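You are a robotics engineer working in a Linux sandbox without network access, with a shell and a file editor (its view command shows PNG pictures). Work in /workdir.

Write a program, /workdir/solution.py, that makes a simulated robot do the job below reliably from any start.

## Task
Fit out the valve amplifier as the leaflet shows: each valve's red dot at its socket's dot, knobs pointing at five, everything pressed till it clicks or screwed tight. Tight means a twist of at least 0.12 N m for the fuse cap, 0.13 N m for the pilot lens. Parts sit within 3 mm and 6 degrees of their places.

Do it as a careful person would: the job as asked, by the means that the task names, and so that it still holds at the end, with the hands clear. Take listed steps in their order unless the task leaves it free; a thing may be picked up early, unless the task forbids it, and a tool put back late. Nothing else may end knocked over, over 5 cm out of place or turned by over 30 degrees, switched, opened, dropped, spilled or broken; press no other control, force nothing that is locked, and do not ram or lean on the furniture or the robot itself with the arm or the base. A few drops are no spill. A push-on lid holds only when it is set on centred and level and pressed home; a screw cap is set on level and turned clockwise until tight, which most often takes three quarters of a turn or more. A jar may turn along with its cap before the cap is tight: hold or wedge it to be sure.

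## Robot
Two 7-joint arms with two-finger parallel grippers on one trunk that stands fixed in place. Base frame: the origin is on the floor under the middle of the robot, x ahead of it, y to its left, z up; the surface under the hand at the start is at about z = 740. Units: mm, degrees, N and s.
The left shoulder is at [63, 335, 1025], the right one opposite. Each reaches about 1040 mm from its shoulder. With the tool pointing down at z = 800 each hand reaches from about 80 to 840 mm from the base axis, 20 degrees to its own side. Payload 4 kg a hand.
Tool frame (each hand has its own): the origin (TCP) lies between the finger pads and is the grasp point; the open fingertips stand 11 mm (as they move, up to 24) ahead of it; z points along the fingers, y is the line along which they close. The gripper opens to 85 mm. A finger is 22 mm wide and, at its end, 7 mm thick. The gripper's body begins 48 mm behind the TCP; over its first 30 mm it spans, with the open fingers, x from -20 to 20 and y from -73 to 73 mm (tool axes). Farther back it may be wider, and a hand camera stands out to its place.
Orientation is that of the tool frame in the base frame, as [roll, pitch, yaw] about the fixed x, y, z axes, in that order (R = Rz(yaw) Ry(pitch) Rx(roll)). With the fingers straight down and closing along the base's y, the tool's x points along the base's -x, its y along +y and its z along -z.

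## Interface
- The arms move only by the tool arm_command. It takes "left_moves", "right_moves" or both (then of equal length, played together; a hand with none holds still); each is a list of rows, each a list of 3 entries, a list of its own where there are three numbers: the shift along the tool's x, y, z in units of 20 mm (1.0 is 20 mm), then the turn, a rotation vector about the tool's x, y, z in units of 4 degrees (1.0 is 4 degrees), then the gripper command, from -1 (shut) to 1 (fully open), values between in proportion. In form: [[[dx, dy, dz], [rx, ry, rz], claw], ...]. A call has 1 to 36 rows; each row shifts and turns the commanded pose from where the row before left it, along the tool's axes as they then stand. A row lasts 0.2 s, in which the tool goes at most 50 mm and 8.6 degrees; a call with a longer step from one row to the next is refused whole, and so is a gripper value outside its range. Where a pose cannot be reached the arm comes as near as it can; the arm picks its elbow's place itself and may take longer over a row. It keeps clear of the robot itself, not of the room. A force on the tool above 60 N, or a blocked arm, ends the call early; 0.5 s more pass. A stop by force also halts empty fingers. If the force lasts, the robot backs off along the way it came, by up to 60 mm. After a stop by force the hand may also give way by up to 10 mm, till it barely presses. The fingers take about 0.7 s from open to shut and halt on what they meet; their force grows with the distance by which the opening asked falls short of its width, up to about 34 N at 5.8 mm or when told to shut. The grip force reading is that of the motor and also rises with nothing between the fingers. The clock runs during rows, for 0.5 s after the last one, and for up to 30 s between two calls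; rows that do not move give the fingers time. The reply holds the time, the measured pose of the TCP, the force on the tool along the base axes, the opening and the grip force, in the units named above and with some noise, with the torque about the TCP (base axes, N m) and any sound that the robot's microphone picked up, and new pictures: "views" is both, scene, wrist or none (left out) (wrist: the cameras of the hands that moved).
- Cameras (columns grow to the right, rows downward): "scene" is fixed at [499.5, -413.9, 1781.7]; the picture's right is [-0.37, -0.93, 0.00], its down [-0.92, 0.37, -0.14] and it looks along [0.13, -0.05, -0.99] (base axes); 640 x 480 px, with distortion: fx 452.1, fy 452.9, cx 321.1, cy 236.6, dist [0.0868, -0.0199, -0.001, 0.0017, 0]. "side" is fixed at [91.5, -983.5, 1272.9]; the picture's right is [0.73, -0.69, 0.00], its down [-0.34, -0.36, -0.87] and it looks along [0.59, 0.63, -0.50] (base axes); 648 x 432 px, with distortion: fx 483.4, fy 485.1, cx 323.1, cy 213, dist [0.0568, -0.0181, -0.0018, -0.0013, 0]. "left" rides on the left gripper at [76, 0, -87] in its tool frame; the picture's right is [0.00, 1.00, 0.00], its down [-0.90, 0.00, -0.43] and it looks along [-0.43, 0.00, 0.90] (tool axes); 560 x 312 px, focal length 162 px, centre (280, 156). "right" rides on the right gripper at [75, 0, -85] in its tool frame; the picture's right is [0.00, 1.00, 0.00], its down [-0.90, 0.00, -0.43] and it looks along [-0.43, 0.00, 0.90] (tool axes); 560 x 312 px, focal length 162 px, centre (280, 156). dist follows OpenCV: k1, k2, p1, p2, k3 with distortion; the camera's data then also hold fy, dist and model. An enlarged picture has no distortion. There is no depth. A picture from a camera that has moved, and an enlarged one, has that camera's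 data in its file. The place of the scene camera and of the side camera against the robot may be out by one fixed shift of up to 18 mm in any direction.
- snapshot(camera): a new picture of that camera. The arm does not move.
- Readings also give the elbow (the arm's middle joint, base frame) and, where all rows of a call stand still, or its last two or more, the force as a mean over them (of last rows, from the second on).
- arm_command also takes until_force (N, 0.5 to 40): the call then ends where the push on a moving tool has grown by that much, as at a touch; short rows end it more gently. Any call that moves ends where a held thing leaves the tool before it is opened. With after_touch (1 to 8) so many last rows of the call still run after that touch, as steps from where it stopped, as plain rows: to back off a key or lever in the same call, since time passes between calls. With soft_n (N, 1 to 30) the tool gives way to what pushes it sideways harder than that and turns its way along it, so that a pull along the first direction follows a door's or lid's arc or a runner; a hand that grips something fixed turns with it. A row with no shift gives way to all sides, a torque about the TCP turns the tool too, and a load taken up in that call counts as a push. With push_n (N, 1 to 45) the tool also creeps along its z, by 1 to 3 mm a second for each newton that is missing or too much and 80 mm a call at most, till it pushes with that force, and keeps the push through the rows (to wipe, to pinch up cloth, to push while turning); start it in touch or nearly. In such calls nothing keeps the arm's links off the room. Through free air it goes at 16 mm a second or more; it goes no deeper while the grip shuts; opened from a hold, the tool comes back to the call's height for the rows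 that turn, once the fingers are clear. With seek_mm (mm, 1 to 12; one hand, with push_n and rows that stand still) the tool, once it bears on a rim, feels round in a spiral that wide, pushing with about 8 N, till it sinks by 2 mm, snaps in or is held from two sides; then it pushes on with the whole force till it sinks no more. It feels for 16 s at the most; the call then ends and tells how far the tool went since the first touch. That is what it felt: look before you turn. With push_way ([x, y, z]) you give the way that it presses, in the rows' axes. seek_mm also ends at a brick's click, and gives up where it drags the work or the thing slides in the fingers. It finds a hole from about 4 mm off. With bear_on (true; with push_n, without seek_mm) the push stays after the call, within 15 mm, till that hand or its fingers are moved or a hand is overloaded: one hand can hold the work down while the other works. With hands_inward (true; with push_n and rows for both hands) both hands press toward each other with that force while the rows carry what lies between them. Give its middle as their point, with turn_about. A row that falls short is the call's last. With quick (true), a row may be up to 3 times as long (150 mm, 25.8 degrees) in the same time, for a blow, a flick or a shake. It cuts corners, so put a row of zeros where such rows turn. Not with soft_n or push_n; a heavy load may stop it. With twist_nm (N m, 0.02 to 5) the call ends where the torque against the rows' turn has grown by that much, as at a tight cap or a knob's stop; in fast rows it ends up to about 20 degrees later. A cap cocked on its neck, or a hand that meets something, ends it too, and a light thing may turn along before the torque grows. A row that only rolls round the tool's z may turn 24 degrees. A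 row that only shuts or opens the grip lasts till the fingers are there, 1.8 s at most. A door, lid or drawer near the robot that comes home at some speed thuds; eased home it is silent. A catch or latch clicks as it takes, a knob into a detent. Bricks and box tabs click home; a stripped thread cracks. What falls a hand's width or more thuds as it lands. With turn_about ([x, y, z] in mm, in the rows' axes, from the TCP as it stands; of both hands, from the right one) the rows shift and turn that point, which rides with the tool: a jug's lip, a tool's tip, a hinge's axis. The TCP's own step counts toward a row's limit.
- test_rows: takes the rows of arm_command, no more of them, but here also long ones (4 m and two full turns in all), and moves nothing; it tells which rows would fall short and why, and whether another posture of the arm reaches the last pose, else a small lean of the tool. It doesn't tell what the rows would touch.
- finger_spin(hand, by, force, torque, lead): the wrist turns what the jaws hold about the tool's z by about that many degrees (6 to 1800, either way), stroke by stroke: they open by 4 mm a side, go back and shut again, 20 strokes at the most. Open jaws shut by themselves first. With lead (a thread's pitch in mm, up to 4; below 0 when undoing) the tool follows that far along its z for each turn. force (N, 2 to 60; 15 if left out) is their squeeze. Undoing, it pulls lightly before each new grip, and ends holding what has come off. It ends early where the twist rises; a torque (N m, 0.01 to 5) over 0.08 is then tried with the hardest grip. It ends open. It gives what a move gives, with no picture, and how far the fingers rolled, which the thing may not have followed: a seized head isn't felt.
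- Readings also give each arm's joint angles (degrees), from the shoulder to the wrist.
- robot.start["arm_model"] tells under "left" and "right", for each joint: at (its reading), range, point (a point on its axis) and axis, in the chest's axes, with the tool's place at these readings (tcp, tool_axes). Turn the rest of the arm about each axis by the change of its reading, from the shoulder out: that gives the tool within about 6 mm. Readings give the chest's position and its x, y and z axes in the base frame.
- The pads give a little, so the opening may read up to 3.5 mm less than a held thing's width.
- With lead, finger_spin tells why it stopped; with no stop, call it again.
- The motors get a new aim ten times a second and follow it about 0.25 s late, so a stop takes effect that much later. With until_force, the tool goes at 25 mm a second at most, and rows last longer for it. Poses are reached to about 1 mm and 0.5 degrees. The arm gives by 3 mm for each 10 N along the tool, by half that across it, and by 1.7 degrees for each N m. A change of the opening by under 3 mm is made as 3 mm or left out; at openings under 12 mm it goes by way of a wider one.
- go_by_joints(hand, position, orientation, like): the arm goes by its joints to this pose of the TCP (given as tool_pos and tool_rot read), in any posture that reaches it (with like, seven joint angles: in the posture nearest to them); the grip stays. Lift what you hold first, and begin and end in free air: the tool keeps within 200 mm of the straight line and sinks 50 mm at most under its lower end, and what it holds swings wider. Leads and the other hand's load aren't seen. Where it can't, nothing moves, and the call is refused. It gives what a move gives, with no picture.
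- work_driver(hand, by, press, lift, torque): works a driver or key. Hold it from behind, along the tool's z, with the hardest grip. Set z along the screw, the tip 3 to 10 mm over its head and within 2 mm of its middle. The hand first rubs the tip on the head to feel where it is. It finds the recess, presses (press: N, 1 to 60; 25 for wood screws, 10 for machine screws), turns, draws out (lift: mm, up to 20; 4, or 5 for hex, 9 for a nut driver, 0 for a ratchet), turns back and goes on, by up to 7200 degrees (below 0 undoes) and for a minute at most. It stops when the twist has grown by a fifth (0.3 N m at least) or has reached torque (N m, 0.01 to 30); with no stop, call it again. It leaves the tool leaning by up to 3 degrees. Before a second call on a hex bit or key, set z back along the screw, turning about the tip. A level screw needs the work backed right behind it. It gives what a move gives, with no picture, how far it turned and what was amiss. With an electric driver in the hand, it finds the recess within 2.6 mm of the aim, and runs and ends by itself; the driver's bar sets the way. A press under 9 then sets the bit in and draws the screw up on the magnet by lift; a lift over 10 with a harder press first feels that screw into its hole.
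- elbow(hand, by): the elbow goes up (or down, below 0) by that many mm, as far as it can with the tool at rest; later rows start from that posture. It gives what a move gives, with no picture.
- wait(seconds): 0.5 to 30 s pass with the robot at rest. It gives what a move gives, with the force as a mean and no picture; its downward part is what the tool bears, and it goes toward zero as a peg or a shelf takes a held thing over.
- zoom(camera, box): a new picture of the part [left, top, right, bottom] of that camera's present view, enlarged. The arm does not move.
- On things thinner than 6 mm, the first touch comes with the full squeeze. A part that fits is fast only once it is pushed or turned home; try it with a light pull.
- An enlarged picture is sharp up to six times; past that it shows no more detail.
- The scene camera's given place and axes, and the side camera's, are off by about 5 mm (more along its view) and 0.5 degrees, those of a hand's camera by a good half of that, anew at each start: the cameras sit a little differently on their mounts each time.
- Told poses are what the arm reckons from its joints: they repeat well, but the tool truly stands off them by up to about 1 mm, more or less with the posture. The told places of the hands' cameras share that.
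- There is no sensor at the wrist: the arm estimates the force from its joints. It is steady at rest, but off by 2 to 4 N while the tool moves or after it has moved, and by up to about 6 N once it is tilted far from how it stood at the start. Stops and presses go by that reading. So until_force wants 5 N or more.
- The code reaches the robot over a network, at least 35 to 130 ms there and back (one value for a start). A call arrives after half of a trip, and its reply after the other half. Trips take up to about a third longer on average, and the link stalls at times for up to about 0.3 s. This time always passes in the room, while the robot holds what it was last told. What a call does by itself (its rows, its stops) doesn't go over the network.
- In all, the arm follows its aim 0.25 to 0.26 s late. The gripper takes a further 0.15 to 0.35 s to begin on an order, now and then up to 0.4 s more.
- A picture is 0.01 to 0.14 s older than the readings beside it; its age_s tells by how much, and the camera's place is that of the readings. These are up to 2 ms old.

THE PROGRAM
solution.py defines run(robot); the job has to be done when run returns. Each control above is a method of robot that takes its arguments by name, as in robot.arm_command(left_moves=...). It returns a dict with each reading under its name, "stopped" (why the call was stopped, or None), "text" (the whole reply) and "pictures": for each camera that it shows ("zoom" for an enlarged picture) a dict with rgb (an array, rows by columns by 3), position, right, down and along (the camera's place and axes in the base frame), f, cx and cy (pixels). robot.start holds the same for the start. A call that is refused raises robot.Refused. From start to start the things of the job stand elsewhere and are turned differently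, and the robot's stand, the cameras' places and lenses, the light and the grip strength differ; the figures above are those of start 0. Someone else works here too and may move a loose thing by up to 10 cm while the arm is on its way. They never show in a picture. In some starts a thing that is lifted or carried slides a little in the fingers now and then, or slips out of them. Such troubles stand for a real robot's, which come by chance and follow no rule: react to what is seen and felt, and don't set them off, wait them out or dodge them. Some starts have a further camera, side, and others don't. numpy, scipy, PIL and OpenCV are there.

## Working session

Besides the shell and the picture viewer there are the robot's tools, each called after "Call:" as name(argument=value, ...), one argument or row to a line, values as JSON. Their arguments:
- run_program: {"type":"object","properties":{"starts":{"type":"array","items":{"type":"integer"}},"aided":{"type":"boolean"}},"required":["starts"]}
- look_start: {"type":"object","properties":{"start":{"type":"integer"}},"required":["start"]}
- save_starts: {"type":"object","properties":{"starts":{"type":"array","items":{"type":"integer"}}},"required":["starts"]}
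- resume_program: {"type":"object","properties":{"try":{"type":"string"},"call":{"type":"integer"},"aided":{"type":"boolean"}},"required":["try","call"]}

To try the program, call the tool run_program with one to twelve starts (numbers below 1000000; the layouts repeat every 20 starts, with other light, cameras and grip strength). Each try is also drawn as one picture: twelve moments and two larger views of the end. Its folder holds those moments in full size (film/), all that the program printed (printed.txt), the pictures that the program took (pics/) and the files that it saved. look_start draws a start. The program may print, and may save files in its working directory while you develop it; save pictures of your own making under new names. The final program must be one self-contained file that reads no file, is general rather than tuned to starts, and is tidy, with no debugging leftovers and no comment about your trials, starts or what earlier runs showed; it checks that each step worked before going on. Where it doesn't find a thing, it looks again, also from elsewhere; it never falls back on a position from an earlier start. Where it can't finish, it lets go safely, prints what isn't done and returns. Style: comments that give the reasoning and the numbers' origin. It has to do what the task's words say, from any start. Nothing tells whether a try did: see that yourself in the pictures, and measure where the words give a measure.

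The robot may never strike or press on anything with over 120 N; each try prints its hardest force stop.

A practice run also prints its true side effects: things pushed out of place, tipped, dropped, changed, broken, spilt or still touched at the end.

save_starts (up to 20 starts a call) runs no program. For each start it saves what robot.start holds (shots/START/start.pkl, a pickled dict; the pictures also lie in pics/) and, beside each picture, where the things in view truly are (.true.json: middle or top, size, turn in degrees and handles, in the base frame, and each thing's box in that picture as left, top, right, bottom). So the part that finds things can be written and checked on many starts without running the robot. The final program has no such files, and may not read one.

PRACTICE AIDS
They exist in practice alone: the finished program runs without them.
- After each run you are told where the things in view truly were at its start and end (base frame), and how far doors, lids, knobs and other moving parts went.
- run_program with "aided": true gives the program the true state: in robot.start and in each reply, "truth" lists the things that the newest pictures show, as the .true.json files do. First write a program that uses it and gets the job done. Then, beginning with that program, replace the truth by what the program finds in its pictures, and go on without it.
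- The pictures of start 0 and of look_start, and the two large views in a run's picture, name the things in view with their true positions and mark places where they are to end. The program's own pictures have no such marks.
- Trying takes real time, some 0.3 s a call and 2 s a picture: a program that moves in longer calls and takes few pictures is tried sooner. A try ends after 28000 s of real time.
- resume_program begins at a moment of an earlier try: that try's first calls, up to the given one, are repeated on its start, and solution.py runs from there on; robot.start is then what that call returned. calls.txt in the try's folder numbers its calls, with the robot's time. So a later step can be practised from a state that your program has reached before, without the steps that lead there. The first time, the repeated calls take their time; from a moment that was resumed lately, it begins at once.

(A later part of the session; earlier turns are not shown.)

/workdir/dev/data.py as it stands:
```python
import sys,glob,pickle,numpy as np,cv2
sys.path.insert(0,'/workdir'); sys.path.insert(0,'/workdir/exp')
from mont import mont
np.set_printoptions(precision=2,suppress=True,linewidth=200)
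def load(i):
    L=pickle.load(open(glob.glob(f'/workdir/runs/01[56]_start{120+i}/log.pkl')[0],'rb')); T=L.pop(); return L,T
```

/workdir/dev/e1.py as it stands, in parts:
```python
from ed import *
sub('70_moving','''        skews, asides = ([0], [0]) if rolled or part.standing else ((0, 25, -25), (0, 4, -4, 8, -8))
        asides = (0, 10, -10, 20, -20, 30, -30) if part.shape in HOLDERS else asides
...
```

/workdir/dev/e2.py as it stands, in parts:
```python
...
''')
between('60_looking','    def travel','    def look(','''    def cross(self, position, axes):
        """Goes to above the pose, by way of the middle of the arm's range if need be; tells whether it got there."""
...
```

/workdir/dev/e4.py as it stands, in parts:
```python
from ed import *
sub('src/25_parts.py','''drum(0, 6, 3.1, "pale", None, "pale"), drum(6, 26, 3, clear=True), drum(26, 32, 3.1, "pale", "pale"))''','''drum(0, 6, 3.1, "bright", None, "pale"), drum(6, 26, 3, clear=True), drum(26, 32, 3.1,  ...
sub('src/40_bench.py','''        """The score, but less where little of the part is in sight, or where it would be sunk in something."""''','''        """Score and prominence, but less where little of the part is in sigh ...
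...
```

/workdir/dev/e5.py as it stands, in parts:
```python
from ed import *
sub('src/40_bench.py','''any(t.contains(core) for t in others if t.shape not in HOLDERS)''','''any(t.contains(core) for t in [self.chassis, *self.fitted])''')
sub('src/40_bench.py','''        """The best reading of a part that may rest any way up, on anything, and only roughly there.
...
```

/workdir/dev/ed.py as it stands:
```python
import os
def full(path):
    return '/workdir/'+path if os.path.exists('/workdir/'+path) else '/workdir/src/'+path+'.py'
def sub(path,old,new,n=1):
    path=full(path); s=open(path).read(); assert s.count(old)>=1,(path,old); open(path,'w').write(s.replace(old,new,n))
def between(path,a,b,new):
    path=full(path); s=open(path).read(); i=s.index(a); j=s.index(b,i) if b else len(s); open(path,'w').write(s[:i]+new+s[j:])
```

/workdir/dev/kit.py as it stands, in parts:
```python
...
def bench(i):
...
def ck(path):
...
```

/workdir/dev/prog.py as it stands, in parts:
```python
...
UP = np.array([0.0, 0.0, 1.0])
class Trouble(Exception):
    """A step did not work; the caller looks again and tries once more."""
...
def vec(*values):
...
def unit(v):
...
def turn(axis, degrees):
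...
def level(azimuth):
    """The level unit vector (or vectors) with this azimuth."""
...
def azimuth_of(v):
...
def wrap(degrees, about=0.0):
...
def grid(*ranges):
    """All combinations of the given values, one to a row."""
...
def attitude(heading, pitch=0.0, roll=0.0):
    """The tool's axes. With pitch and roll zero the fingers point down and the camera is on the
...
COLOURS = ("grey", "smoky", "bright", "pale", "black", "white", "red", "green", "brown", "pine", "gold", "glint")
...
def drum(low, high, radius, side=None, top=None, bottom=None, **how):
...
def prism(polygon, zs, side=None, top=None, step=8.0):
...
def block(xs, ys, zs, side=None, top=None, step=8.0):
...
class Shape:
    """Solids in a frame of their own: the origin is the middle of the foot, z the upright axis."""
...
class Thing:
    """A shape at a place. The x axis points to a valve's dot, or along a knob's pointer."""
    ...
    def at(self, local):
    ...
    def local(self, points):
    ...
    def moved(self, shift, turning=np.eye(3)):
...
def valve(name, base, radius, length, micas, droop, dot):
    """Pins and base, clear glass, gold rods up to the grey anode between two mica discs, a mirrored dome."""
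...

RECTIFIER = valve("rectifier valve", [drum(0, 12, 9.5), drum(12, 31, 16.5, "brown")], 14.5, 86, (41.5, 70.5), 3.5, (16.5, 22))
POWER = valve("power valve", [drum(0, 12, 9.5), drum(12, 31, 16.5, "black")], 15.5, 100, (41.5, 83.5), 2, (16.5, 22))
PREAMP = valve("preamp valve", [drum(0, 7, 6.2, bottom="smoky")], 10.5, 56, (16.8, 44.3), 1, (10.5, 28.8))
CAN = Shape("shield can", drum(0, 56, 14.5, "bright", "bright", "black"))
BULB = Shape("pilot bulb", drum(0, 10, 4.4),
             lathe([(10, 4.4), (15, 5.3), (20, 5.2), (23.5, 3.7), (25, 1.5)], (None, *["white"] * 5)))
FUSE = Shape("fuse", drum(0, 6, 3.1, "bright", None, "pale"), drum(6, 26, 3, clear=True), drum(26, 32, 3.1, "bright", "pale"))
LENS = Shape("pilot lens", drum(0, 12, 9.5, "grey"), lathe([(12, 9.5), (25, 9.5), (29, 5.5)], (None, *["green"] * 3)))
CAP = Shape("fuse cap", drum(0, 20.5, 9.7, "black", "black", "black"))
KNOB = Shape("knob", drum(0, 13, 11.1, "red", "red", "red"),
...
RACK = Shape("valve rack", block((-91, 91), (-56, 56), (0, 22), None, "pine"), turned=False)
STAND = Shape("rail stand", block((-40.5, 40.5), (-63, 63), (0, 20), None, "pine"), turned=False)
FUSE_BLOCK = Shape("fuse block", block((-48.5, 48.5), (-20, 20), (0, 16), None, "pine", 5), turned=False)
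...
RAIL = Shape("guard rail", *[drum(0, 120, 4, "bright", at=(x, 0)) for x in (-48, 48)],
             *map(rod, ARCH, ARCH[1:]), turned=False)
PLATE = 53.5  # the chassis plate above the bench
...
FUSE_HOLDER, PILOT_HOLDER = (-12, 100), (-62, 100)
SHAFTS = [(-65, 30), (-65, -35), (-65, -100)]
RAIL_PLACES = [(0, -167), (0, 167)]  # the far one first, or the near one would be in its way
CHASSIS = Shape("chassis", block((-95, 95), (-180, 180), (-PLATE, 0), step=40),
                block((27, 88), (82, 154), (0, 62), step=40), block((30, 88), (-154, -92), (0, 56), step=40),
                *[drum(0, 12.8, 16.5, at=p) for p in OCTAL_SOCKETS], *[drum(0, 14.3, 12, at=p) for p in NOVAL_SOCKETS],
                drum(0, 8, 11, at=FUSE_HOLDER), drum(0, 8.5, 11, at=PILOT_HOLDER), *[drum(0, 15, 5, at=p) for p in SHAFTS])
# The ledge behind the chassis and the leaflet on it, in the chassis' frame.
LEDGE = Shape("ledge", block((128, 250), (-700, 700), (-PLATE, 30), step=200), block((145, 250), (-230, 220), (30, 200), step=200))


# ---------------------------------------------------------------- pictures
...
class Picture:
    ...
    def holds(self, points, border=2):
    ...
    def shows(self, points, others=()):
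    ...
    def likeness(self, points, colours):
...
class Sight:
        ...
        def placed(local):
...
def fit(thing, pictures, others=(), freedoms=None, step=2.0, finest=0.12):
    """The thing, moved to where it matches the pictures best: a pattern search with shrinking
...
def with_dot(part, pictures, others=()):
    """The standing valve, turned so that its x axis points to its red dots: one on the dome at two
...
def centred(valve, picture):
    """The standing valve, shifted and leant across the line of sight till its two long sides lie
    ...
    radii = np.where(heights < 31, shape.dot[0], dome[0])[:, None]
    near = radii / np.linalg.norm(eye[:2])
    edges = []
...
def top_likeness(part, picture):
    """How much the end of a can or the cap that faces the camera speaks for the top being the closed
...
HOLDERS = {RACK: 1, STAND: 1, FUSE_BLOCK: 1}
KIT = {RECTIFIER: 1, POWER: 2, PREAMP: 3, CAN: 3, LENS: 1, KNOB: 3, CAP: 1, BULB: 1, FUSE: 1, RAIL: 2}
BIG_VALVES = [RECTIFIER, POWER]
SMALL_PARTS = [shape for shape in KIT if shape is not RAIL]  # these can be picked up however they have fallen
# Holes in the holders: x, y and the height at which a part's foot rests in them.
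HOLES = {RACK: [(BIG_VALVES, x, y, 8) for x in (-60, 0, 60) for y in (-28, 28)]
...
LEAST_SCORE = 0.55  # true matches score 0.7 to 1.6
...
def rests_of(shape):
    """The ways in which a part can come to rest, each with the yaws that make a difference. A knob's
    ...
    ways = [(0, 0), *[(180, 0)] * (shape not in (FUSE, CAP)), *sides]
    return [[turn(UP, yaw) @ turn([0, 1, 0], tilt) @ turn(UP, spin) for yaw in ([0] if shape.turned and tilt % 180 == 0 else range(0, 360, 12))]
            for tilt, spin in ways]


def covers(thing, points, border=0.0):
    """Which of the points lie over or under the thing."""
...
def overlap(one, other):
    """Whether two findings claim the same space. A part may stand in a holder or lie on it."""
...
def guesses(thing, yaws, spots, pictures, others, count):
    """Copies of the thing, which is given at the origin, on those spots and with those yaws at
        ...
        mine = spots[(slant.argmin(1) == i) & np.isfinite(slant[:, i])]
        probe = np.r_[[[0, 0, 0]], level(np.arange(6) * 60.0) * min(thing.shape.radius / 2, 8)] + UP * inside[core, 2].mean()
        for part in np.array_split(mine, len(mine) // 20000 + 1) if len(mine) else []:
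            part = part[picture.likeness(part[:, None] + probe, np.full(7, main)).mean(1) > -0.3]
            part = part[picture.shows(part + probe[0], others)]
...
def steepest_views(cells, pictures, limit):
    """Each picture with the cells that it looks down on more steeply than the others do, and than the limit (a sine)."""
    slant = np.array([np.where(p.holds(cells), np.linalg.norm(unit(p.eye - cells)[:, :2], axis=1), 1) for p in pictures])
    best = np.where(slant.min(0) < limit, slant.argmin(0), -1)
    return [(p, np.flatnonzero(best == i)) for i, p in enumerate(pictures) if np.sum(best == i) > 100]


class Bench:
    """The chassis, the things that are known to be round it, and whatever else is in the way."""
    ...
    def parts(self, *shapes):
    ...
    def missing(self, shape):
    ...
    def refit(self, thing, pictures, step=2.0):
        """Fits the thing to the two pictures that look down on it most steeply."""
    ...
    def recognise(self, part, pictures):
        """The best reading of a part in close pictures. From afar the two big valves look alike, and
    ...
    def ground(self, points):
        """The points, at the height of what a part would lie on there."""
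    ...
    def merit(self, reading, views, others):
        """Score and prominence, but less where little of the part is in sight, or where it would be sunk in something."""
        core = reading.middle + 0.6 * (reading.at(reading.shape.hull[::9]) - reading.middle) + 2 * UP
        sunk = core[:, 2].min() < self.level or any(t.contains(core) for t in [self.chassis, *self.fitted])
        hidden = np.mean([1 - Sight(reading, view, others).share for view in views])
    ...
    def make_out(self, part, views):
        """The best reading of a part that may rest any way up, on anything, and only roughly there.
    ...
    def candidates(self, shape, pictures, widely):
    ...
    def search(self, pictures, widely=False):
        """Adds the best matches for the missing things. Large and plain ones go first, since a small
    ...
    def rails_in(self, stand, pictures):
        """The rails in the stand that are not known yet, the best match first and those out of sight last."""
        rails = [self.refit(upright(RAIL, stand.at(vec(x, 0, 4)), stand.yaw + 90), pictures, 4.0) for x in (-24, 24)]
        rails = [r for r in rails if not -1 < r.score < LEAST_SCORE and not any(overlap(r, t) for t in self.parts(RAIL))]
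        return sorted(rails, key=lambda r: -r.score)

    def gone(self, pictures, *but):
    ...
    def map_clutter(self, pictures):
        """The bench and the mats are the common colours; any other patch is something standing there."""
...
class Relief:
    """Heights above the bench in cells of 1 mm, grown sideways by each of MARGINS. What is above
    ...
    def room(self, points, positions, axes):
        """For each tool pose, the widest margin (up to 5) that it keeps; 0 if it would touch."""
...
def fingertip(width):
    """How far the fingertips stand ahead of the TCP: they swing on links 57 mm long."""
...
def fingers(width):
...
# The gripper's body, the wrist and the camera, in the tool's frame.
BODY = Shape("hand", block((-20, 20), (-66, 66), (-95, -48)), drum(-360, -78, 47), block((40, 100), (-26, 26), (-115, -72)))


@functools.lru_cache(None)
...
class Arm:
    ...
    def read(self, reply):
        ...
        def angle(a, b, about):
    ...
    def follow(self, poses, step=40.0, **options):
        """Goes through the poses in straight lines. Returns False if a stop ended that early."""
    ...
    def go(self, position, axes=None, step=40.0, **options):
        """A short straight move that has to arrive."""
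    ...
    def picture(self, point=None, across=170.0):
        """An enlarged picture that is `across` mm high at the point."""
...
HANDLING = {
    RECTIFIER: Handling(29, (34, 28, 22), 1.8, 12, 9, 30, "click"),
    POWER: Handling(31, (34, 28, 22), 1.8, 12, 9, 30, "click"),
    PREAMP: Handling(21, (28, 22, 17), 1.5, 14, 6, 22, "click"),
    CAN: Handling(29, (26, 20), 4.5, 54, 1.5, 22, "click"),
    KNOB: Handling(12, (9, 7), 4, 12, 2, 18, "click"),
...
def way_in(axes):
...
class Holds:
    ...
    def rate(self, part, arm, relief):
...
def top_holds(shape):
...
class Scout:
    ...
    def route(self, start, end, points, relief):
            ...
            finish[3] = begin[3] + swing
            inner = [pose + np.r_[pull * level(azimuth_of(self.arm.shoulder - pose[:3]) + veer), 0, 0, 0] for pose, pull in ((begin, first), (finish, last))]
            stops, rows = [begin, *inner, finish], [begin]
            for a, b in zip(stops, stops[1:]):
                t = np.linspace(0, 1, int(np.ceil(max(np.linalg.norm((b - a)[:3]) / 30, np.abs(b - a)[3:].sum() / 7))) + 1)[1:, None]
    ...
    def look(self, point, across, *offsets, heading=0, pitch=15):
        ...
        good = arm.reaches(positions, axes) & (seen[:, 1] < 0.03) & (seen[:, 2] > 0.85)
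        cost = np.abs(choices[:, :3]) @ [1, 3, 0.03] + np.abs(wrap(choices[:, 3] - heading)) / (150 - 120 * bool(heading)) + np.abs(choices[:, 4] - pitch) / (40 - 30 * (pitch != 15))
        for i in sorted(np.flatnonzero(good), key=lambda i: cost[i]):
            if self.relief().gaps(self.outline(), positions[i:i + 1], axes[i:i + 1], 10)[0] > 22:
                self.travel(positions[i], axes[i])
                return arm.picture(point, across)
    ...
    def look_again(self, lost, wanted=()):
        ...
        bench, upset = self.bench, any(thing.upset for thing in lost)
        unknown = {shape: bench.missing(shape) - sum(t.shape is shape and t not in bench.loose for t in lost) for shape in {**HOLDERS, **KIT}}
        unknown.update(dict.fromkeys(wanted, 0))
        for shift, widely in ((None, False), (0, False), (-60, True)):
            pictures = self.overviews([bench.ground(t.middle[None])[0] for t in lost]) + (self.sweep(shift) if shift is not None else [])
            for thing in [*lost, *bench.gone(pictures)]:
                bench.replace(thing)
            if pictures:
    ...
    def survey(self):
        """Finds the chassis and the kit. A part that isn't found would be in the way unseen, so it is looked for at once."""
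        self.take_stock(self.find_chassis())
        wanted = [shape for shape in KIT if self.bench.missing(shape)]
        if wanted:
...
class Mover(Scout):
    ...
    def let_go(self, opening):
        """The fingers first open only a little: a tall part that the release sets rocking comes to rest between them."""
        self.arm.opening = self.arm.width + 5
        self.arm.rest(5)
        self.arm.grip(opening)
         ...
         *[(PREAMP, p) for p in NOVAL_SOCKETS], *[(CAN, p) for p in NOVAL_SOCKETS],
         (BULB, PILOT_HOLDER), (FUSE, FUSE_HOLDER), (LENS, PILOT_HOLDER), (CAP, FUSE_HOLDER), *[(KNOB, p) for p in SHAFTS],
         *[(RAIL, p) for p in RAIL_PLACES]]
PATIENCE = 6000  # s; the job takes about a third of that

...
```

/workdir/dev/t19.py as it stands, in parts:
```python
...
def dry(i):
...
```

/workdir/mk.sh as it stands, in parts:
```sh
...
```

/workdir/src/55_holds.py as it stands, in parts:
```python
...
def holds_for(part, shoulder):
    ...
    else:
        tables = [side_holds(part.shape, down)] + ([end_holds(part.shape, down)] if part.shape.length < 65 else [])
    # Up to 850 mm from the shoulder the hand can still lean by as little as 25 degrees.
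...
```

```bash
cd /workdir; rm -rf src_bak4; cp -r src src_bak4; ./mk.sh dev job; cp dev/prog.py dev/prog_old.py; cd dev; cat > e3.py <<'E'
import re
R={}
def L(f,n,text,count=1): R.setdefault(f,[]).append((n,count,text.strip('\n')))
f='20_shapes'
L(f,4,'''
# Seen at a slant, these only mirror or let through what is around them.
SHINY = ("grey", "smoky", "bright", "pale", "black", "brown")''')
L(f,39,'''
                if not cap:
                    edges += [[*(low[i] + t * up), *up / len(rise), face, band * n + (i - 1) % n] for t in rise]''')
f='25_parts'
L(f,14,'''
RECTIFIER = valve("rectifier valve", [drum(0, 12, 9.5), drum(12, 31, 16.5, "brown")], 14.5, 86, (41.5, 70.5), 3.5,
                  (16.5, 22))''')
L(f,20,'''
FUSE = Shape("fuse", drum(0, 6, 3.1, "bright", None, "pale"), drum(6, 26, 3, clear=True),
             drum(26, 32, 3.1, "bright", "pale"))''')
L(f,23,'''
POINTER = [(-13.6, -5), (-2.5, -5.75), (17.5, -1.2), (17.5, 1.2), (-2.5, 5.75), (-13.6, 5)]
KNOB = Shape("knob", drum(0, 13, 11.1, "red", "red", "red"), prism(POINTER, (13, 21), "red", "red", 2),''',2)
L(f,33,'''
    slope = np.degrees(np.arctan2(end[0] - start[0], end[1] - start[1]))
    ring = level(np.arange(20) * 18.0) @ turn([0, 1, 0], slope).T * 4''')
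L(f,53,'''
                drum(0, 8, 11, at=FUSE_HOLDER), drum(0, 8.5, 11, at=PILOT_HOLDER),
                *[drum(0, 15, 5, at=p) for p in SHAFTS])''')
L(f,55,'''
LEDGE = Shape("ledge", block((128, 250), (-700, 700), (-PLATE, 30), step=200),
              block((145, 250), (-230, 220), (30, 200), step=200))''')
f='30_pictures'
L(f,80,'''
        tones = cv2.remap(self.tone, pixels, None, cv2.INTER_LINEAR, borderMode=cv2.BORDER_REPLICATE)
        return tones.reshape(points.shape)''')
L(f,101,'''
        one, other = (self.picture.tones(placed(self.edges[:, :3] + side * reach)) for side in (1, -1))
        contrast = np.tanh(np.linalg.norm((one - other) * np.float32([1.5, 4, 4]), axis=-1))''',2)
L(f,165,'''
            along = (UP * outward - around * upward) @ part.axes.T
            strips = middles[:, None] + np.linspace(-3, 3, 7)[:, None] * along[:, None]
            red = (picture.likeness(strips, np.full(7, COLOURS.index("red"))).mean(1) + 1) / 2
            red = red * picture.shows(middles, others)''',2)
L(f,187,'''
        band = valve.at(outline[:, None] + np.outer(np.arange(-48, 49) * step, across))
        tones = ndimage.uniform_filter1d(picture.tones(band), 5, 0)''')
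L(f,203,'''
    rings = [UP * part.shape.length * top + level(np.arange(0, 360, 15)) * r for r in (2, 8.5 + (part.shape is CAN))]
    middle, rim = (np.median(picture.tones(part.at(ring))[:, 0]) for ring in rings)''',2)
f='40_bench'
L(f,34,'''
    knob_faces = [(79, 180), (90, 62), (90, -62), (90, 117), (90, -117), (126, 78), (126, -78)]
    sides = [(90 + shape.droop, 0)] if shape.turned else knob_faces''')
L(f,36,'''
    return [[turn(UP, yaw) @ turn([0, 1, 0], tilt) @ turn(UP, spin)
             for yaw in ([0] if shape.turned and tilt % 180 == 0 else range(0, 360, 12))] for tilt, spin in ways]''',2)
L(f,55,'''
        low = small.foot[2] < large.foot[2] + 2 + small.shape.radius * (not small.standing)
        return low and covers(large, small.middle[None])[0]''')
L(f,83,'''
        probe = np.r_[[[0, 0, 0]], level(np.arange(6) * 60.0) * min(thing.shape.radius / 2, 8)]
        probe += UP * inside[core, 2].mean()''')
L(f,89,'''
                within = picture.likeness(part[:, None] + inside @ turning, colours)
                beyond = picture.likeness(part[:, None] + outside @ turning, np.full(len(outside), main))
                score = within.mean(1) - 0.4 * beyond.mean(1)''',2)
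L(f,97,'''
        spacing = max(0.8 * thing.shape.radius, 0.3 * thing.shape.length, 6)
        apart = np.linalg.norm(rows[:, :2] - best[:2], axis=1) > spacing''')
L(f,103,'''
    """Each picture with the cells that it looks down on more steeply than the others do, and than the
    limit (a sine)."""
    slant = np.array([np.where(p.holds(cells), np.linalg.norm(unit(p.eye - cells)[:, :2], axis=1), 1)
                      for p in pictures])''',2)
L(f,132,'''
        spots = grid(np.arange(-470, 125, step), np.arange(-540, leftmost, step))
        spots = self.chassis.at(np.insert(spots, 2, -PLATE, 1))''')
L(f,155,'''
        rough = max((fit(t, pictures[:1], others, finest=0.5) for t in trials), key=lambda t: t.score)
        flat = fit(rough, pictures, others, step=1)''')
L(f,167,'''
        """Score and prominence, but less where little of the part is in sight, or where it would be sunk
        in something."""''')
L(f,193,'''
            freedoms = np.r_[np.eye(6)[:3], np.c_[np.zeros((3, 3)), best.axes.T][:3 - shape.turned]]
            free = fit(best, views, others, freedoms, finest=0.25)''')
L(f,213,'''
        others, count = self.things(self.ledge), self.missing(shape) + 5
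        return [guess for thing, yaws, where, times in trials
                for guess in guesses(thing, yaws, where, pictures, others, times * count)]''',2)
L(f,219,'''
        for shapes in SEARCH_ORDER:
            found = [self.refit(t, pictures, 4.0 if shape in HOLDERS else 2.0)
                     for shape in shapes if self.missing(shape) > 0 for t in self.candidates(shape, pictures, widely)
                     if not any(m.shape is shape and m.standing == t.standing and overlap(t, m) for m in self.mistaken)]
            for thing in sorted(found, key=lambda t: -t.score):
                if thing.score < LEAST_SCORE or self.missing(thing.shape) < 1:
                    continue
                if any(overlap(thing, t) for t in self.loose):
                    continue''',7)
L(f,231,'''
                if thing.shape is STAND and self.missing(RAIL) > widely:
                    if not any(rail.score > 0 for rail in self.rails_in(thing, pictures)):
                        continue''',2)
L(f,240,'''
        rails = [r for r in rails if not -1 < r.score < LEAST_SCORE
                 and not any(overlap(r, t) for t in self.parts(RAIL))]''')
L(f,262,'''
            jumps = cv2.morphologyEx(picture.tone, cv2.MORPH_GRADIENT, np.ones((3, 3)))
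            jumps = np.linalg.norm(jumps * [1, 2, 2], axis=-1)''')
f='45_relief'
L(f,29,'''
        discs = {m: cv2.getStructuringElement(cv2.MORPH_ELLIPSE, (2 * m + 1,) * 2) for m in self.MARGINS}
        self.grown = {m: cv2.dilate(heights, disc) for m, disc in discs.items()}''')
L(f,41,'''
            under = cv2.remap(self.grown[margin], y, x, cv2.INTER_NEAREST, borderMode=cv2.BORDER_REPLICATE)
            gaps += list((z - under).min(1))''')
f='50_arm'
L(f,21,'''
BODY = Shape("hand", block((-20, 20), (-66, 66), (-95, -48)), drum(-360, -78, 47),
             block((40, 100), (-26, 26), (-115, -72)))''')
L(f,70,'''
        return (spare, angle(side, hinge, -forearm), angle(forearm, fingers_way, hinge),
                angle(hinge, -axes[..., 1], -fingers_way))''')
L(f,77,'''
        within = (np.abs(q5) < 125 - 15 * slack) & (q6 < 116 - 4 * slack) & (np.abs(q7) < 170 - 15 * slack)
        return (spare > 5 * slack) & bent & within''')
L(f,80,'''
        turned = np.degrees(Rotation.from_matrix(self.axes @ axes.T).magnitude())
        return np.linalg.norm(self.position - position) < 4 and turned < 2.3''')
L(f,142,'''
        eased = [self.axes @ turn(UP, share * self.joints[6]) for share in (0.07, 0.5)]
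        self.follow(zip((above, position), eased))''')
L(f,170,'''
        hand = Thing(fingers(round(self.width)), self.position, self.axes)
        return Picture(reply["pictures"]["zoom"], self.camera, hand)''')
f='55_holds'
L(f,43,'''
        on_the_way = positions[tilted] + 25 * way_in(axes[tilted])
        room[tilted] = np.minimum(room[tilted], relief.room(points, on_the_way, axes[tilted]))''')
L(f,82,'''
    costs = np.abs(pitch) / 12 + (max(how.depths) - depth) / 10
    return Holds(how.width, attitude(headings[:, None], pitch), np.outer(shape.length - depth + past, UP), past, costs)''')
L(f,89,'''
    doubt = -0.06 * np.minimum(points[:, 2], 0)  # the hand may be 3 degrees off
    lowest = hold.position @ down + (points @ (hold.axes.T @ down) + doubt).max()''')
L(f,104,'''
    if down is None:
        spins, pitches = range(0, 360, 20), (126, 135, 145, 160, 180)
    else:
        spins, pitches = down + vec(0, 15, -15, 30, -30), (45, 54, 62, 70, 80, 90, 105, 120, 135)
    pasts = (8, 5, 2.5, 0.5) + ((-2, -4.5, -7, -9.5) if length < 35 else ())
    spin, flip, pitch, share, past = grid(spins, (0, 180), pitches, (0.3, 0.42, 0.55, 0.68, 0.8), pasts).T''',2)
L(f,108,'''
    sine, cosine = np.sin(np.radians(pitch)) + 1e-9, np.abs(np.cos(np.radians(pitch))) + 1e-9
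    lean = np.where(pitch < 90, 1, -1)''')
L(f,111,'''
    toward_palm = np.where(pitch < 90, length - heights, heights) * cosine + shape.radius * sine
    on_skirt = share * length - (far - near) / 2 < (9 if shape is KNOB else length)
    fits = (deep > 0.4) & (toward_palm + past - fingertip(width) < 44) & on_skirt
    costs = np.abs(pitch - 65) / 20 + 6 * np.abs(share - 0.55)
    costs += np.minimum(np.exp(1 - past / 2.5), 2.5) + 1 / np.maximum(deep, 0.4)''',4)
L(f,129,'''
    costs = 7 + np.abs(lean) / 20 + np.abs(off) / 3 + 3 / past
    return Holds(shape.length, np.stack([np.cross(closing, way), closing, way], -1), points, past, costs)''')
L(f,139,'''
    costs = pitch[:, None] / 20 + np.abs(roll) / 4
    return Holds(HANDLING[RAIL].width, axes, UP * 136 + 0 * axes[..., 2], np.full(axes.shape[:2], 15.0), costs)''')
L(f,149,'''
    costs = 8 + pitch / 12 + 3 / past + lift / 10
    return Holds(np.ptp(hull @ level(outward + 90)), part.axes.T @ axes, part.local(points), past, costs)''')
f='60_looking'
L(f,15,'''
            row, column = ndimage.center_of_mass(weight * ndimage.binary_dilation(inside, iterations=2))
            found.append(vec(column + x - 3, row + y - 3))''')
L(f,84,'''
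        self.shifted = set()  # the shapes that have been pushed
        self.dead_ends = []  # parts as they lay where they could not be taken''')
L(f,91,'''
            self.reliefs = dict(list(self.reliefs.items())[-3:])
            self.reliefs[key] = Relief(self.bench.level, key[:-1], self.bench.clutter)''')
L(f,101,'''
        swings = short, short - np.sign(short) * 360
        for (first, last, veer), swing, power in itertools.product(pulls, swings, (1, 3, 1 / 3)):''')
L(f,103,'''
            inner = [pose + np.r_[pull * level(azimuth_of(self.arm.shoulder - pose[:3]) + veer), 0, 0, 0]
                     for pose, pull in ((begin, first), (finish, last))]''')
L(f,106,'''
                steps = max(np.linalg.norm((b - a)[:3]) / 30, np.abs(b - a)[3:].sum() / 7)
                t = np.linspace(0, 1, int(np.ceil(steps)) + 1)[1:, None]''')
L(f,160,'''
        # The columns: which offset, its scale, a shift toward the robot, the hand's heading and its pitch.
        choices = grid(range(len(offsets)), (1, 1.2, 1.5), (0, 40, -40, 90, -90, 160), range(-180, 180, 30),
                       (-10, 5, 15, 25, 35, 45))''')
L(f,168,'''
        cost = np.abs(choices[:, :3]) @ [1, 3, 0.03]
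        cost += np.abs(wrap(choices[:, 3] - heading)) / (150 if heading == 0 else 30)
        cost += np.abs(choices[:, 4] - pitch) / (40 if pitch == 15 else 10)''')
L(f,186,'''
        return self.overviews([vec(x + shift, y + shift, z) for x, way in ((430, 1), (600, -1), (770, 1))
                               for y in (-830, -600, -370, -140)[::way]])''')
L(f,322,'''
        unknown = {shape: bench.missing(shape) - sum(t.shape is shape and t not in bench.loose for t in lost)
                   for shape in {**HOLDERS, **KIT}}''')
L(f,325,'''
            pictures = self.overviews([bench.ground(t.middle[None])[0] for t in lost])
            pictures += [] if shift is None else self.sweep(shift)''')
L(f,337,'''
        """Finds the chassis and the kit. A part that isn't found would be in the way unseen, so it is
        looked for at once."""''')
f='70_moving'
L(f,83,'''
        arm, held = self.arm, self.held
        return Thing(held.shape, arm.position + arm.axes @ held.foot, arm.axes @ held.axes)''')
L(f,86,'''
        """The fingers first open only a little: a tall part that the release sets rocking comes to rest
        between them."""''')
L(f,99,'''
            facing_counts = taken.standing and bool(shape.dot or not shape.turned)
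            ways.append((np.eye(3), np.abs(wrap(yaws - 180 * bool(shape.dot))) / 40 * facing_counts))''')
L(f,103,'''
        lies = np.abs(attitudes[:, 2, 2]) < 0.7
        across = np.abs(np.abs(wrap(azimuth_of(attitudes[:, :, 2].T) + 30)) - 105) / 30 * lies''')
L(f,124,'''
            if found[i] + costs[i] < best[0]:
                best = found[i] + costs[i], Thing(shape, spot + feet[i], attitudes[i]), openings[i]''')
L(f,146,'''
        tables = holds_for(part, self.arm.shoulder)
        return min((holds.best(*holds.rate(part, self.arm, relief)) for holds in tables), key=lambda b: b[0])''')
L(f,159,'''
            walls = [wall.yaw + a for wall in [bench.chassis, *bench.parts(*HOLDERS)] for a in range(0, 360, 90)
                     if covers(wall, part.middle[None], 40)[0]]
            ways = [along, along + 180] + [way for way in walls if 3 < abs(wrap(2 * (way - along))) / 2 < 30]
            moves = [(along + side, 16, True) for side in (90, -90)]
            moves += itertools.product(ways, (30, 55, 85, 120), [False])''',3)
L(f,174,'''
                first = without if rolled else whole
                cost, start, axes, travel = self.best_stroke(part, way, length, rolled, first, firm)''')
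L(f,183,'''
        leans = 0, 12, -12, 24, -24
        heading, skew, pitch, roll, aside = grid(range(0, 360, 90), skews, leans, leans, asides).T''')
L(f,188,'''
            costs[np.abs(axes[:, :, 2] @ forward) > 0.05] = np.inf  # their underside, or an edge, has to run level''')
L(f,194,'''
            rear_end = min(part.foot, part.top, key=lambda end: end @ forward)
            starts = rear_end - axes[:, :, 2] * fingertip(0) + np.outer(aside, level(way + 90))''')
f='80_fitting'
L(f,6,'''
         (BULB, PILOT_HOLDER), (FUSE, FUSE_HOLDER), (LENS, PILOT_HOLDER), (CAP, FUSE_HOLDER),
         *[(KNOB, p) for p in SHAFTS], *[(RAIL, p) for p in RAIL_PLACES]]''',2)
L(f,44,'''
        either_way = [home.moved(0, turn(UP, a)) for a in (0, 180)]
        seat_costs = np.minimum(*[holds.rate(rail, self.arm, self.relief())[0][:, :1] for rail in either_way])''')
L(f,65,'''
        # The swing has taken the legs toward the ledge behind.
        self.arm.go(self.arm.aim[0] + 1.3 * (foot - self.carried().foot) * [1, 1, 0], step=10)''')
L(f,73,'''
            unturned = Thing(part.shape, part.foot + after.middle - part.middle, part.axes)
            poses, things = [after, unturned], bench.things(part)''')
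L(f,80,'''
        taken = np.any([covers(t, around) for t in things if t.shape not in KIT], 0)
        taken |= bench.chassis.local(around)[:, 0] > 0''')
L(f,97,'''
                        cost = stroke.cost + self.prospect(part, holder, stroke.after)
                        moves.append((cost, self.nudge, holder, stroke))''')
L(f,99,'''
                near = np.linalg.norm((other.middle - part.middle)[:2]) < 110
                if near and other is not part and other.shape not in (RAIL, FUSE):''')
L(f,101,'''
                    cost += min(self.easiest_hold(part, self.relief(part, other))[0], 60)
                    moves.append((cost, self.restage, other, hold))''')
L(f,204,'''
        views = [self.close_look(home)]
        others = [chassis] + [t for t in self.bench.fitted if not covers(home, t.foot[None])[0]]''')
L(f,212,'''
        leaning = Rotation.from_rotvec(np.cross(UP, lean)).as_matrix()
        return Thing(shape, found.foot - lean * shape.length, leaning @ found.axes)''')
L(f,223,'''
            if home.shape in (BULB, FUSE, LENS, CAP) or turned < 3 and np.linalg.norm(found.top - home.top) < 3:''')
L(f,257,'''
        undone = "fitted" if self.bench.parts(home.shape) else "found"
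        raise trouble or Trouble(f"no {home.shape.name} could be {undone}")''')
for f,edits in R.items():
    lines=open(f'/workdir/src_bak4/{f}.py').read().split('\n')
    for n,c,t in sorted(edits,reverse=True): lines[n-1:n-1+c]=t.split('\n')
    open(f'/workdir/src/{f}.py','w').write('\n'.join(lines))
from ed import *
sub('40_bench','''# Holes in the holders''','''SEARCH_ORDER = [[RACK], [STAND], [FUSE_BLOCK], [LENS], [KNOB], [CAN], BIG_VALVES, [PREAMP], [CAP], [BULB], [FUSE]]
# Holes in the holders''')
E
python3 e3.py; cd ..; ./mk.sh dev job; awk 'length>120{print FILENAME":"FNR": "$0}' src/*.py; diff -r src_bak4 src | grep -c '^<'; diff -r src_bak4 src | grep '^<' | awk 'length<=122' 
```

```text
98
< KNOB = Shape("knob", drum(0, 13, 11.1, "red", "red", "red"),
<         contrast = np.tanh(np.linalg.norm(jump * np.float32([1.5, 4, 4]), axis=-1))
<     ring = level(np.arange(0, 360.0, 15))
<             for tilt, spin in ways]
<                 score = (picture.likeness(part[:, None] + inside @ turning, colours).mean(1)
<                      for t in self.candidates(shape, pictures, widely)
<                     continue
<     fits = (deep > 0.4) & (beyond < 44) & on_skirt
<          *[(RAIL, p) for p in RAIL_PLACES]]
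```

```bash
cd /workdir/dev; sed -n 60,90p t19.py; sed -n 60,120p kit.py | grep -n 'def \|class '; cat t41.py | head -20
```

```text
        for k in range(6):
            J.note=''
            try: move,*args=J.plan(home); J.was_lying=not args[0].standing; r=move(*args); n+=1
            except Trouble as e: print('  FAIL',shape.name,e,[p.middle.round() for p in J.bench.parts(shape)]); J.held=None; break
            if V or move.__name__=='nudge' or args[0].shape is not shape or k>2 or 'via' in J.note: print('  ',move.__name__,args[0].shape.name,args[0].middle[:2].round(),'S' if args[0].standing else 'L',J.note,flush=True)
            if r: break
    print('   moves',n,'%.0fs'%(time.time()-t0),flush=True)
8:def raw_pics(run):
14:def sweep_of(run,n=17):
20:def bench(i):
23:class FakeRobot:
24:    def __init__(s,i=0): s.start=pickle.load(open(f'/workdir/shots/{i}/start.pkl','rb'))
26:def ck(path):
from t31 import *
def pics(run,a,b,cam):
    Z=zooms(run); return [Picture(raw(Z[k]),cam) for k in sorted(Z) if a<=k<=b]
def tile(ps,c,size,n=200):
    out=[]
    for p in ps:
        u=p.pixels(c); k=p.f/((c-p.eye)@p.axes[:,2])*size/n; M=np.array([[k,0,u[0]-k*n/2],[0,k,u[1]-k*n/2]])
        out.append(cv2.warpAffine(p.rgb,M,(n,n),flags=cv2.WARP_INVERSE_MAP|cv2.INTER_CUBIC)[:,:,::-1])
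    return out
def save(ims,w=6):
    ims=list(ims)
    while len(ims)%w: ims.append(0*ims[0])
    cv2.imwrite('/workdir/v/a.png',np.vstack([np.hstack(ims[i:i+w]) for i in range(0,len(ims),w)]))
def cam_of(run): return ck(run+'/ck_*.pkl')
if __name__=='__main__':
    J=ck('041_start197/ck_160.pkl'); P=pics('041_start197',171,177,J.arm.camera); B=J.bench
    for s in BIG_VALVES:
        t=upright(s,vec(420,-570.5,B.level)); print(s.name,[round(fit(t,[p]).score,2) for p in P])
    ims=tile(P,vec(420,-570.5,790),130)
    ims+=tile(pics('041_start197',1315,1350,J.arm.camera)[-4:],vec(697,-476,797),70)
```

```bash
cd /workdir/dev; sed -n 66,95p kit.py; cat t31.py | head -20; cat > eq.py <<'E'
import sys,importlib
if sys.argv[1]=='old': sys.modules['prog']=importlib.import_module('prog_old')
from t19 import *
from t41 import pics
import hashlib
def H(*a): return hashlib.md5(b''.join(np.round(np.nan_to_num(np.asarray(x,float),posinf=1e9),4).__add__(0.0).tobytes() for x in a)).hexdigest()[:6]
DryArm.twisted=False
for s in [*KIT,*HOLDERS,CHASSIS,LEDGE,BODY]: print(s.name,H(s.hull),end=' ')
for s in SMALL_PARTS:
    for h in (top_holds(s),side_holds(s,None),side_holds(s,30),end_holds(s,30),rail_holds()): print(H(h.positions,h.axes,h.costs),end=' ')
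    print(H(*[np.array(a) for a in rests_of(s)]))
# perception
J=ck('065_start280/ck_128.pkl'); P=pics('065_start280',1,27,J.arm.camera); print(len(P))
B=Bench(J.bench.chassis); B.search(P); B.map_clutter(P)
for t in B.loose: print(t.shape.name,t.middle,round(t.score,3))
print(B.clutter.sum(),B.marks.sum(),[H(red_dots(p)) for p in P[:8]])
Q=pics('065_start280',40,128,J.arm.camera)
for t in J.bench.parts(*KIT):
    V=[p for p in Q if p.holds(t.middle,40) and np.linalg.norm(p.eye-t.middle)<300][:2]
    if V and t.shape is not RAIL:
        r=J.bench.recognise(t,V); print(t.shape.name,H(r.foot,r.axes),end=' ')
        if t.shape.dot and t.standing:
            d=with_dot(r,V); c=centred(r,V[-1]); print(d and H(d.axes),H(c.foot,c.axes),end=' ')
        if t.shape in (CAN,CAP): print(round(top_likeness(r,V[-1]),4),end=' ')
        if t.shape in (CAP,KNOB): m=J.bench.make_out(t,V); print(m and H(m.foot,m.axes),end=' ')
        print()
np.random.seed(0)
def plan_all(J,steps):
  for shape,place in steps:
    home=J.home_of(shape,place)
    for k in range(6):
        J.note=''
        try: move,*args=J.plan(home); J.was_lying=not args[0].standing; r=move(*args)
        except Trouble as e: print('  FAIL',shape.name,e); J.held=None; break
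        print('  ',move.__name__,args[0].shape.name,args[0].middle[:2].round(),J.note,H(*J.arm.aim),flush=True)
        if r: break
Dry.screw=lambda s,*a:None
for i in (2,13): plan_all(dry(i),STEPS)
J=ck('065_start280/ck_987.pkl'); J.__class__=Dry; J.arm.__class__=DryArm; J.shifted=set(); J.dead_ends=[]; plan_all(J,STEPS[14:16])
J=ck('065_start276/ck_829.pkl'); J.__class__=Dry; J.arm.__class__=DryArm; J.shifted=set(); J.dead_ends=[]; plan_all(J,STEPS[9:10])
E
(python3 eq.py old > eq_old.txt 2>&1 &  python3 eq.py new > eq_new.txt 2>&1; wait); diff eq_old.txt eq_new.txt && echo same; wc -l eq_new.txt; tail -12 eq_new.txt | cut -c1-200
```

```text
import glob,json,os
def raw_pics(run):
    out=[]
    for f in sorted(glob.glob(f'/workdir/runs/{run}/pics/*_zoom.json')):
        d=json.load(open(f)); d['rgb']=cv2.imread(f[:-4]+'png')[:,:,::-1].copy(); out.append(d)
    return out
SWEEPS={int(r.split('start')[-1])%20:os.path.basename(r) for r in glob.glob('/workdir/runs/02[012]_start*')}
def sweep_of(run,n=17):
    run=SWEEPS.get(run,run); cam=Camera(); P=[Picture(d,cam) for d in raw_pics(run)[:n]]
    for p in P:
        R=p.told_axes@np.array([[0,-.902,-.431],[1,0,0],[0,-.431,.902]]).T; p.hand=Thing(fingers(85),p.told_eye-R@vec(75,0,-85),R)
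    return P,calibrate(chassis_in(P[:12],740),P,cam)
ALL={s.name:s for s in [*HOLDERS,*KIT,RAIL]}
def bench(i):
    L,cl,foot,yaw=pickle.load(open(f'/workdir/dev/bench{i}.pkl','rb')); B=Bench(upright(CHASSIS,foot,yaw)); B.clutter=cl
    B.loose=[Thing(ALL[n],f,a) for n,f,a,s in L]; return B
class FakeRobot:
    def __init__(s,i=0): s.start=pickle.load(open(f'/workdir/shots/{i}/start.pkl','rb'))
import prog as _p
def ck(path):
    g=vars(_p); src=open('/workdir/exp/dev.py').read()
    if 'restore' not in g: exec(src,g)
    return g['restore'](glob.glob('/workdir/runs/'+path)[0])
from kit import *
import re
def zooms(run):
    calls=[int(l.split()[0]) for l in open(f'/workdir/runs/{run}/calls.txt') if l.strip().endswith('zoom')]
    fs=sorted(glob.glob(f'/workdir/runs/{run}/pics/*_zoom.json'),key=lambda f:int(os.path.basename(f).split('_')[0]))
    assert len(calls)==len(fs),(len(calls),len(fs))
    return dict(zip(calls,fs))
def raw(f):
    d=json.load(open(f)); d['rgb']=cv2.imread(f[:-4]+'png')[:,:,::-1].copy(); return d
if __name__=='__main__':
  D=[]
  for run in sorted(os.path.basename(r) for r in glob.glob('/workdir/runs/03[89]_start*')):
    try: Z=zooms(run)
    except AssertionError as e: print(run,e); continue
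    cks=sorted(glob.glob(f'/workdir/runs/{run}/ck_*.pkl'),key=lambda f:int(f.split('_')[-1][:-4]))
    if not cks: continue
    J=ck(cks[0].split('runs/')[1]); cam=J.arm.camera; ch=J.bench.chassis
    for l in open(f'/workdir/runs/{run}/log.txt'):
        m=re.match(r'\s*\d+\s+(\d+) < inspect (\w+) valve \[([^\]]*)\] yaw(\S+) .*\[T +\[([^\]]*)\] y(\S+) t(\d+)',l)
        if m:
Still running in the background as job /tmp/bash_jobs.1000/b56687703c82 (pid 17549).
```

```bash
cd /workdir/dev; tail -3 eq_old.txt | cut -c1-200; wc -l eq_*.txt; top -bn1 | head -12
```

```text
   restage pilot bulb [ 623. -533.]  A[-45.   0.  -0.] o45 at[ 445. -569.] e789c3
   restage pilot bulb [ 445. -569.]  A[75. 54. -0.] o31 at[ 445. -569.] e29605
   install pilot bulb [ 445. -569.]  A[ 0.  0. -0.] o30 a9dc24
  114 eq_new.txt
  114 eq_old.txt
  228 total
top - 08:33:22 up 17:30,  0 users,  load average: 4.71, 4.55, 2.71
Tasks: 80 total, 1 running, 79 sleep, 0 d-sleep, 0 stopped, 0 zombie
%Cpu(s):  0.0 us,  2.3 sy,  0.0 ni, 97.7 id,  0.0 wa,  0.0 hi,  0.0 si,  0.0 st 
MiB Mem :   3984.7 total,   3501.0 free,    377.5 used,    370.3 buff/cache     
MiB Swap:      0.0 total,      0.0 free,      0.0 used.   3607.2 avail Mem 

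  PID USER      PR  NI    VIRT    RES    SHR S  %CPU  %MEM     TIME+ COMMAND
    1 root      10 -10   65184  13824   9308 S   0.0   0.3   4:26.93 process_a+
    2 root      20   0       0      0      0 S   0.0   0.0   0:00.05 kthreadd
    3 root      20   0       0      0      0 S   0.0   0.0   0:00.00 pool_work+
    4 root       0 -20       0      0      0 I   0.0   0.0   0:00.00 kworker/R+
    5 root       0 -20       0      0      0 I   0.0   0.0   0:00.00 kworker/R+
```

```bash
cd /workdir/dev; diff eq_old.txt eq_new.txt && echo same; cut -c1-150 eq_new.txt | sed -n '10,45p;100,114p'
```

```text
1c1
< /workdir/dev/prog_old.py:491: RuntimeWarning: invalid value encountered in sqrt
---
> /workdir/dev/prog.py:501: RuntimeWarning: invalid value encountered in sqrt
6fe61f 2fdcfc 06b0cb 796879 a8f628 af4873
049e3e 9daa2c ed0f56 176eed a8f628 3d128f
11
valve rack [ 656.4 -218.1  751.2] 1.363
fuse block [ 667.2 -787.9  748.2] 1.655
pilot lens [ 597.7 -676.6  749.7] 1.642
knob [ 587.4 -547.4  750.8] 1.591
knob [ 464.9 -534.9  750.8] 1.169
knob [ 521.4 -527.6  750.8] 1.148
shield can [ 559.2 -448.1  754.7] 1.588
shield can [ 533.9 -373.1  754.7] 1.498
shield can [ 504.1 -289.1  754.7] 1.488
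power valve [ 657.5 -192.1  798.1] 1.083
power valve [ 487.6 -141.6  757.1] 1.061
rectifier valve [ 717.  -194.7  791.1] 1.043
preamp valve [ 522.1 -233.9  751.1] 1.058
preamp valve [ 716.  -248.7  782.2] 1.049
preamp valve [ 656.8 -247.9  782.2] 0.97
fuse cap [ 521.9 -744.9  750.5] 1.592
pilot bulb [ 450.7 -705.6  752.7] 1.445
fuse [ 658.7 -757.5  760.2] 1.58
1281 22460 ['d41d8c', 'd41d8c', '5c4f48', '12faaa', '1a320b', '861705', 'd41d8c', 'd41d8c']
pilot lens a4e1b9 
knob 9264e0 9264e0 
knob ee9f23 ee9f23 
knob 42d2ea 42d2ea 
shield can 2f02ca -0.5111 
shield can bfcf9b 2.2296 
shield can 5948ed 2.6548 
power valve b56ca7 
power valve 19cd7c d1b809 3606a3 
rectifier valve 5f7316 cc14b5 50bceb 
preamp valve 75bb7f 
preamp valve b2fc11 842825 5d965a 
preamp valve ad66fb 362760 1e636a 
fuse cap 7e5df1 0.4604 7e5df1 
   restage pilot lens [ 531. -500.]  A[75. 70. -0.] o39 at[ 420. -570.] cd94aa
   install pilot lens [ 420. -570.]  A[ 0.  0. -0.] o39 9ba431
   install fuse cap [ 555. -429.]  A[ 0.  0. -0.] o40 68ca0a
   install knob [ 473. -542.]  A[ 0.  0. -0.] o32 39d380
   install knob [ 544. -545.]  A[ 0.  0. -0.] o32 e64ad4
   install knob [ 579. -383.]  A[-180.   -8.   -0.] o32 46150d
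   install guard rail [ 792. -221.]  at[ 792. -221.] at[ 840. -221.] A[ 0. 26. -1.] o30 625c32
   install guard rail [ 840. -221.]  at[ 840. -221.] A[ 0. 10. -1.] o30 a082b5
   nudge knob [ 569. -535.]  c3.5 [ 0. 24.  0.] [90.  0.  0.] rolled=False db81a3
   install knob [ 588. -547.]  A[-180.  -16.    0.] o32 42e72c
   install knob [ 569. -515.]  A[-180.   -8.   -0.] o32 71a31b
   nudge pilot bulb [ 638. -652.]  c5.9 [-16. 123.   0.] [-173.  -12.    0.] rolled=False 382b3d
   restage pilot bulb [ 623. -533.]  A[-45.   0.  -0.] o45 at[ 445. -569.] e789c3
   restage pilot bulb [ 445. -569.]  A[75. 54. -0.] o31 at[ 445. -569.] e29605
   install pilot bulb [ 445. -569.]  A[ 0.  0. -0.] o30 a9dc24
```

```bash
cd /workdir/dev; head -3 eq_new.txt | cut -c1-200; cat > t72.py <<'E'
import warnings; warnings.simplefilter('error')
from prog import *
import traceback
for s in SMALL_PARTS:
    for f,a in ((top_holds,()),(side_holds,(None,)),(side_holds,(30,)),(end_holds,(30,))):
        try: f(s,*a)
        except Warning as w: print(s.name,f.__name__,a,w)
E
python3 t72.py
```

```text
/workdir/dev/prog.py:501: RuntimeWarning: invalid value encountered in sqrt
  outline = radii * (toward * near + side * across * np.sqrt(1 - near ** 2)) + np.outer(heights, UP)
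rectifier valve c2224a power valve f883df preamp valve 499de3 shield can 527223 pilot lens affa6d knob 58c3ae fuse cap 216a65 pilot bulb 60d89a fuse 0ddc4d guard rail 99ecf9 valve rack 2be682 rail sta
```

```bash
cd /workdir/dev; cat > e4.py <<'E'
from ed import *
sub('30_pictures','near = radii / np.linalg.norm(eye[:2])','near = np.minimum(radii / np.linalg.norm(eye[:2]), 1)')
between('55_holds','''        tables = [side_holds(part.shape, down)] +''',None,'''        tables = [side_holds(part.shape, down), end_holds(part.shape, down)]
    # Up to 850 mm from the shoulder the hand can still lean by as little as 25 degrees.
    if np.linalg.norm(line[:2]) > 850:
        tables.append(far_holds(part, azimuth_of(line)))
    return [holds for holds in tables if holds.width + 2 * max(GAPS) < 85]
''')
E
python3 e4.py; cd ..; tail -16 src/55_holds.py; ./mk.sh dev job
```

```text
    return Holds(np.ptp(hull @ level(outward + 90)), part.axes.T @ axes, part.local(points), past, costs)


def holds_for(part, shoulder):
    """The tables of holds that suit the part as it rests."""
    down, line = round(azimuth_of(-part.axes[2])), part.middle - shoulder
    if part.standing:
        tables = [top_holds(part.shape)]
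    elif part.inverted:
        tables = [side_holds(part.shape, None)]
    else:
        tables = [side_holds(part.shape, down), end_holds(part.shape, down)]
    # Up to 850 mm from the shoulder the hand can still lean by as little as 25 degrees.
    if np.linalg.norm(line[:2]) > 850:
        tables.append(far_holds(part, azimuth_of(line)))
    return [holds for holds in tables if holds.width + 2 * max(GAPS) < 85]
```

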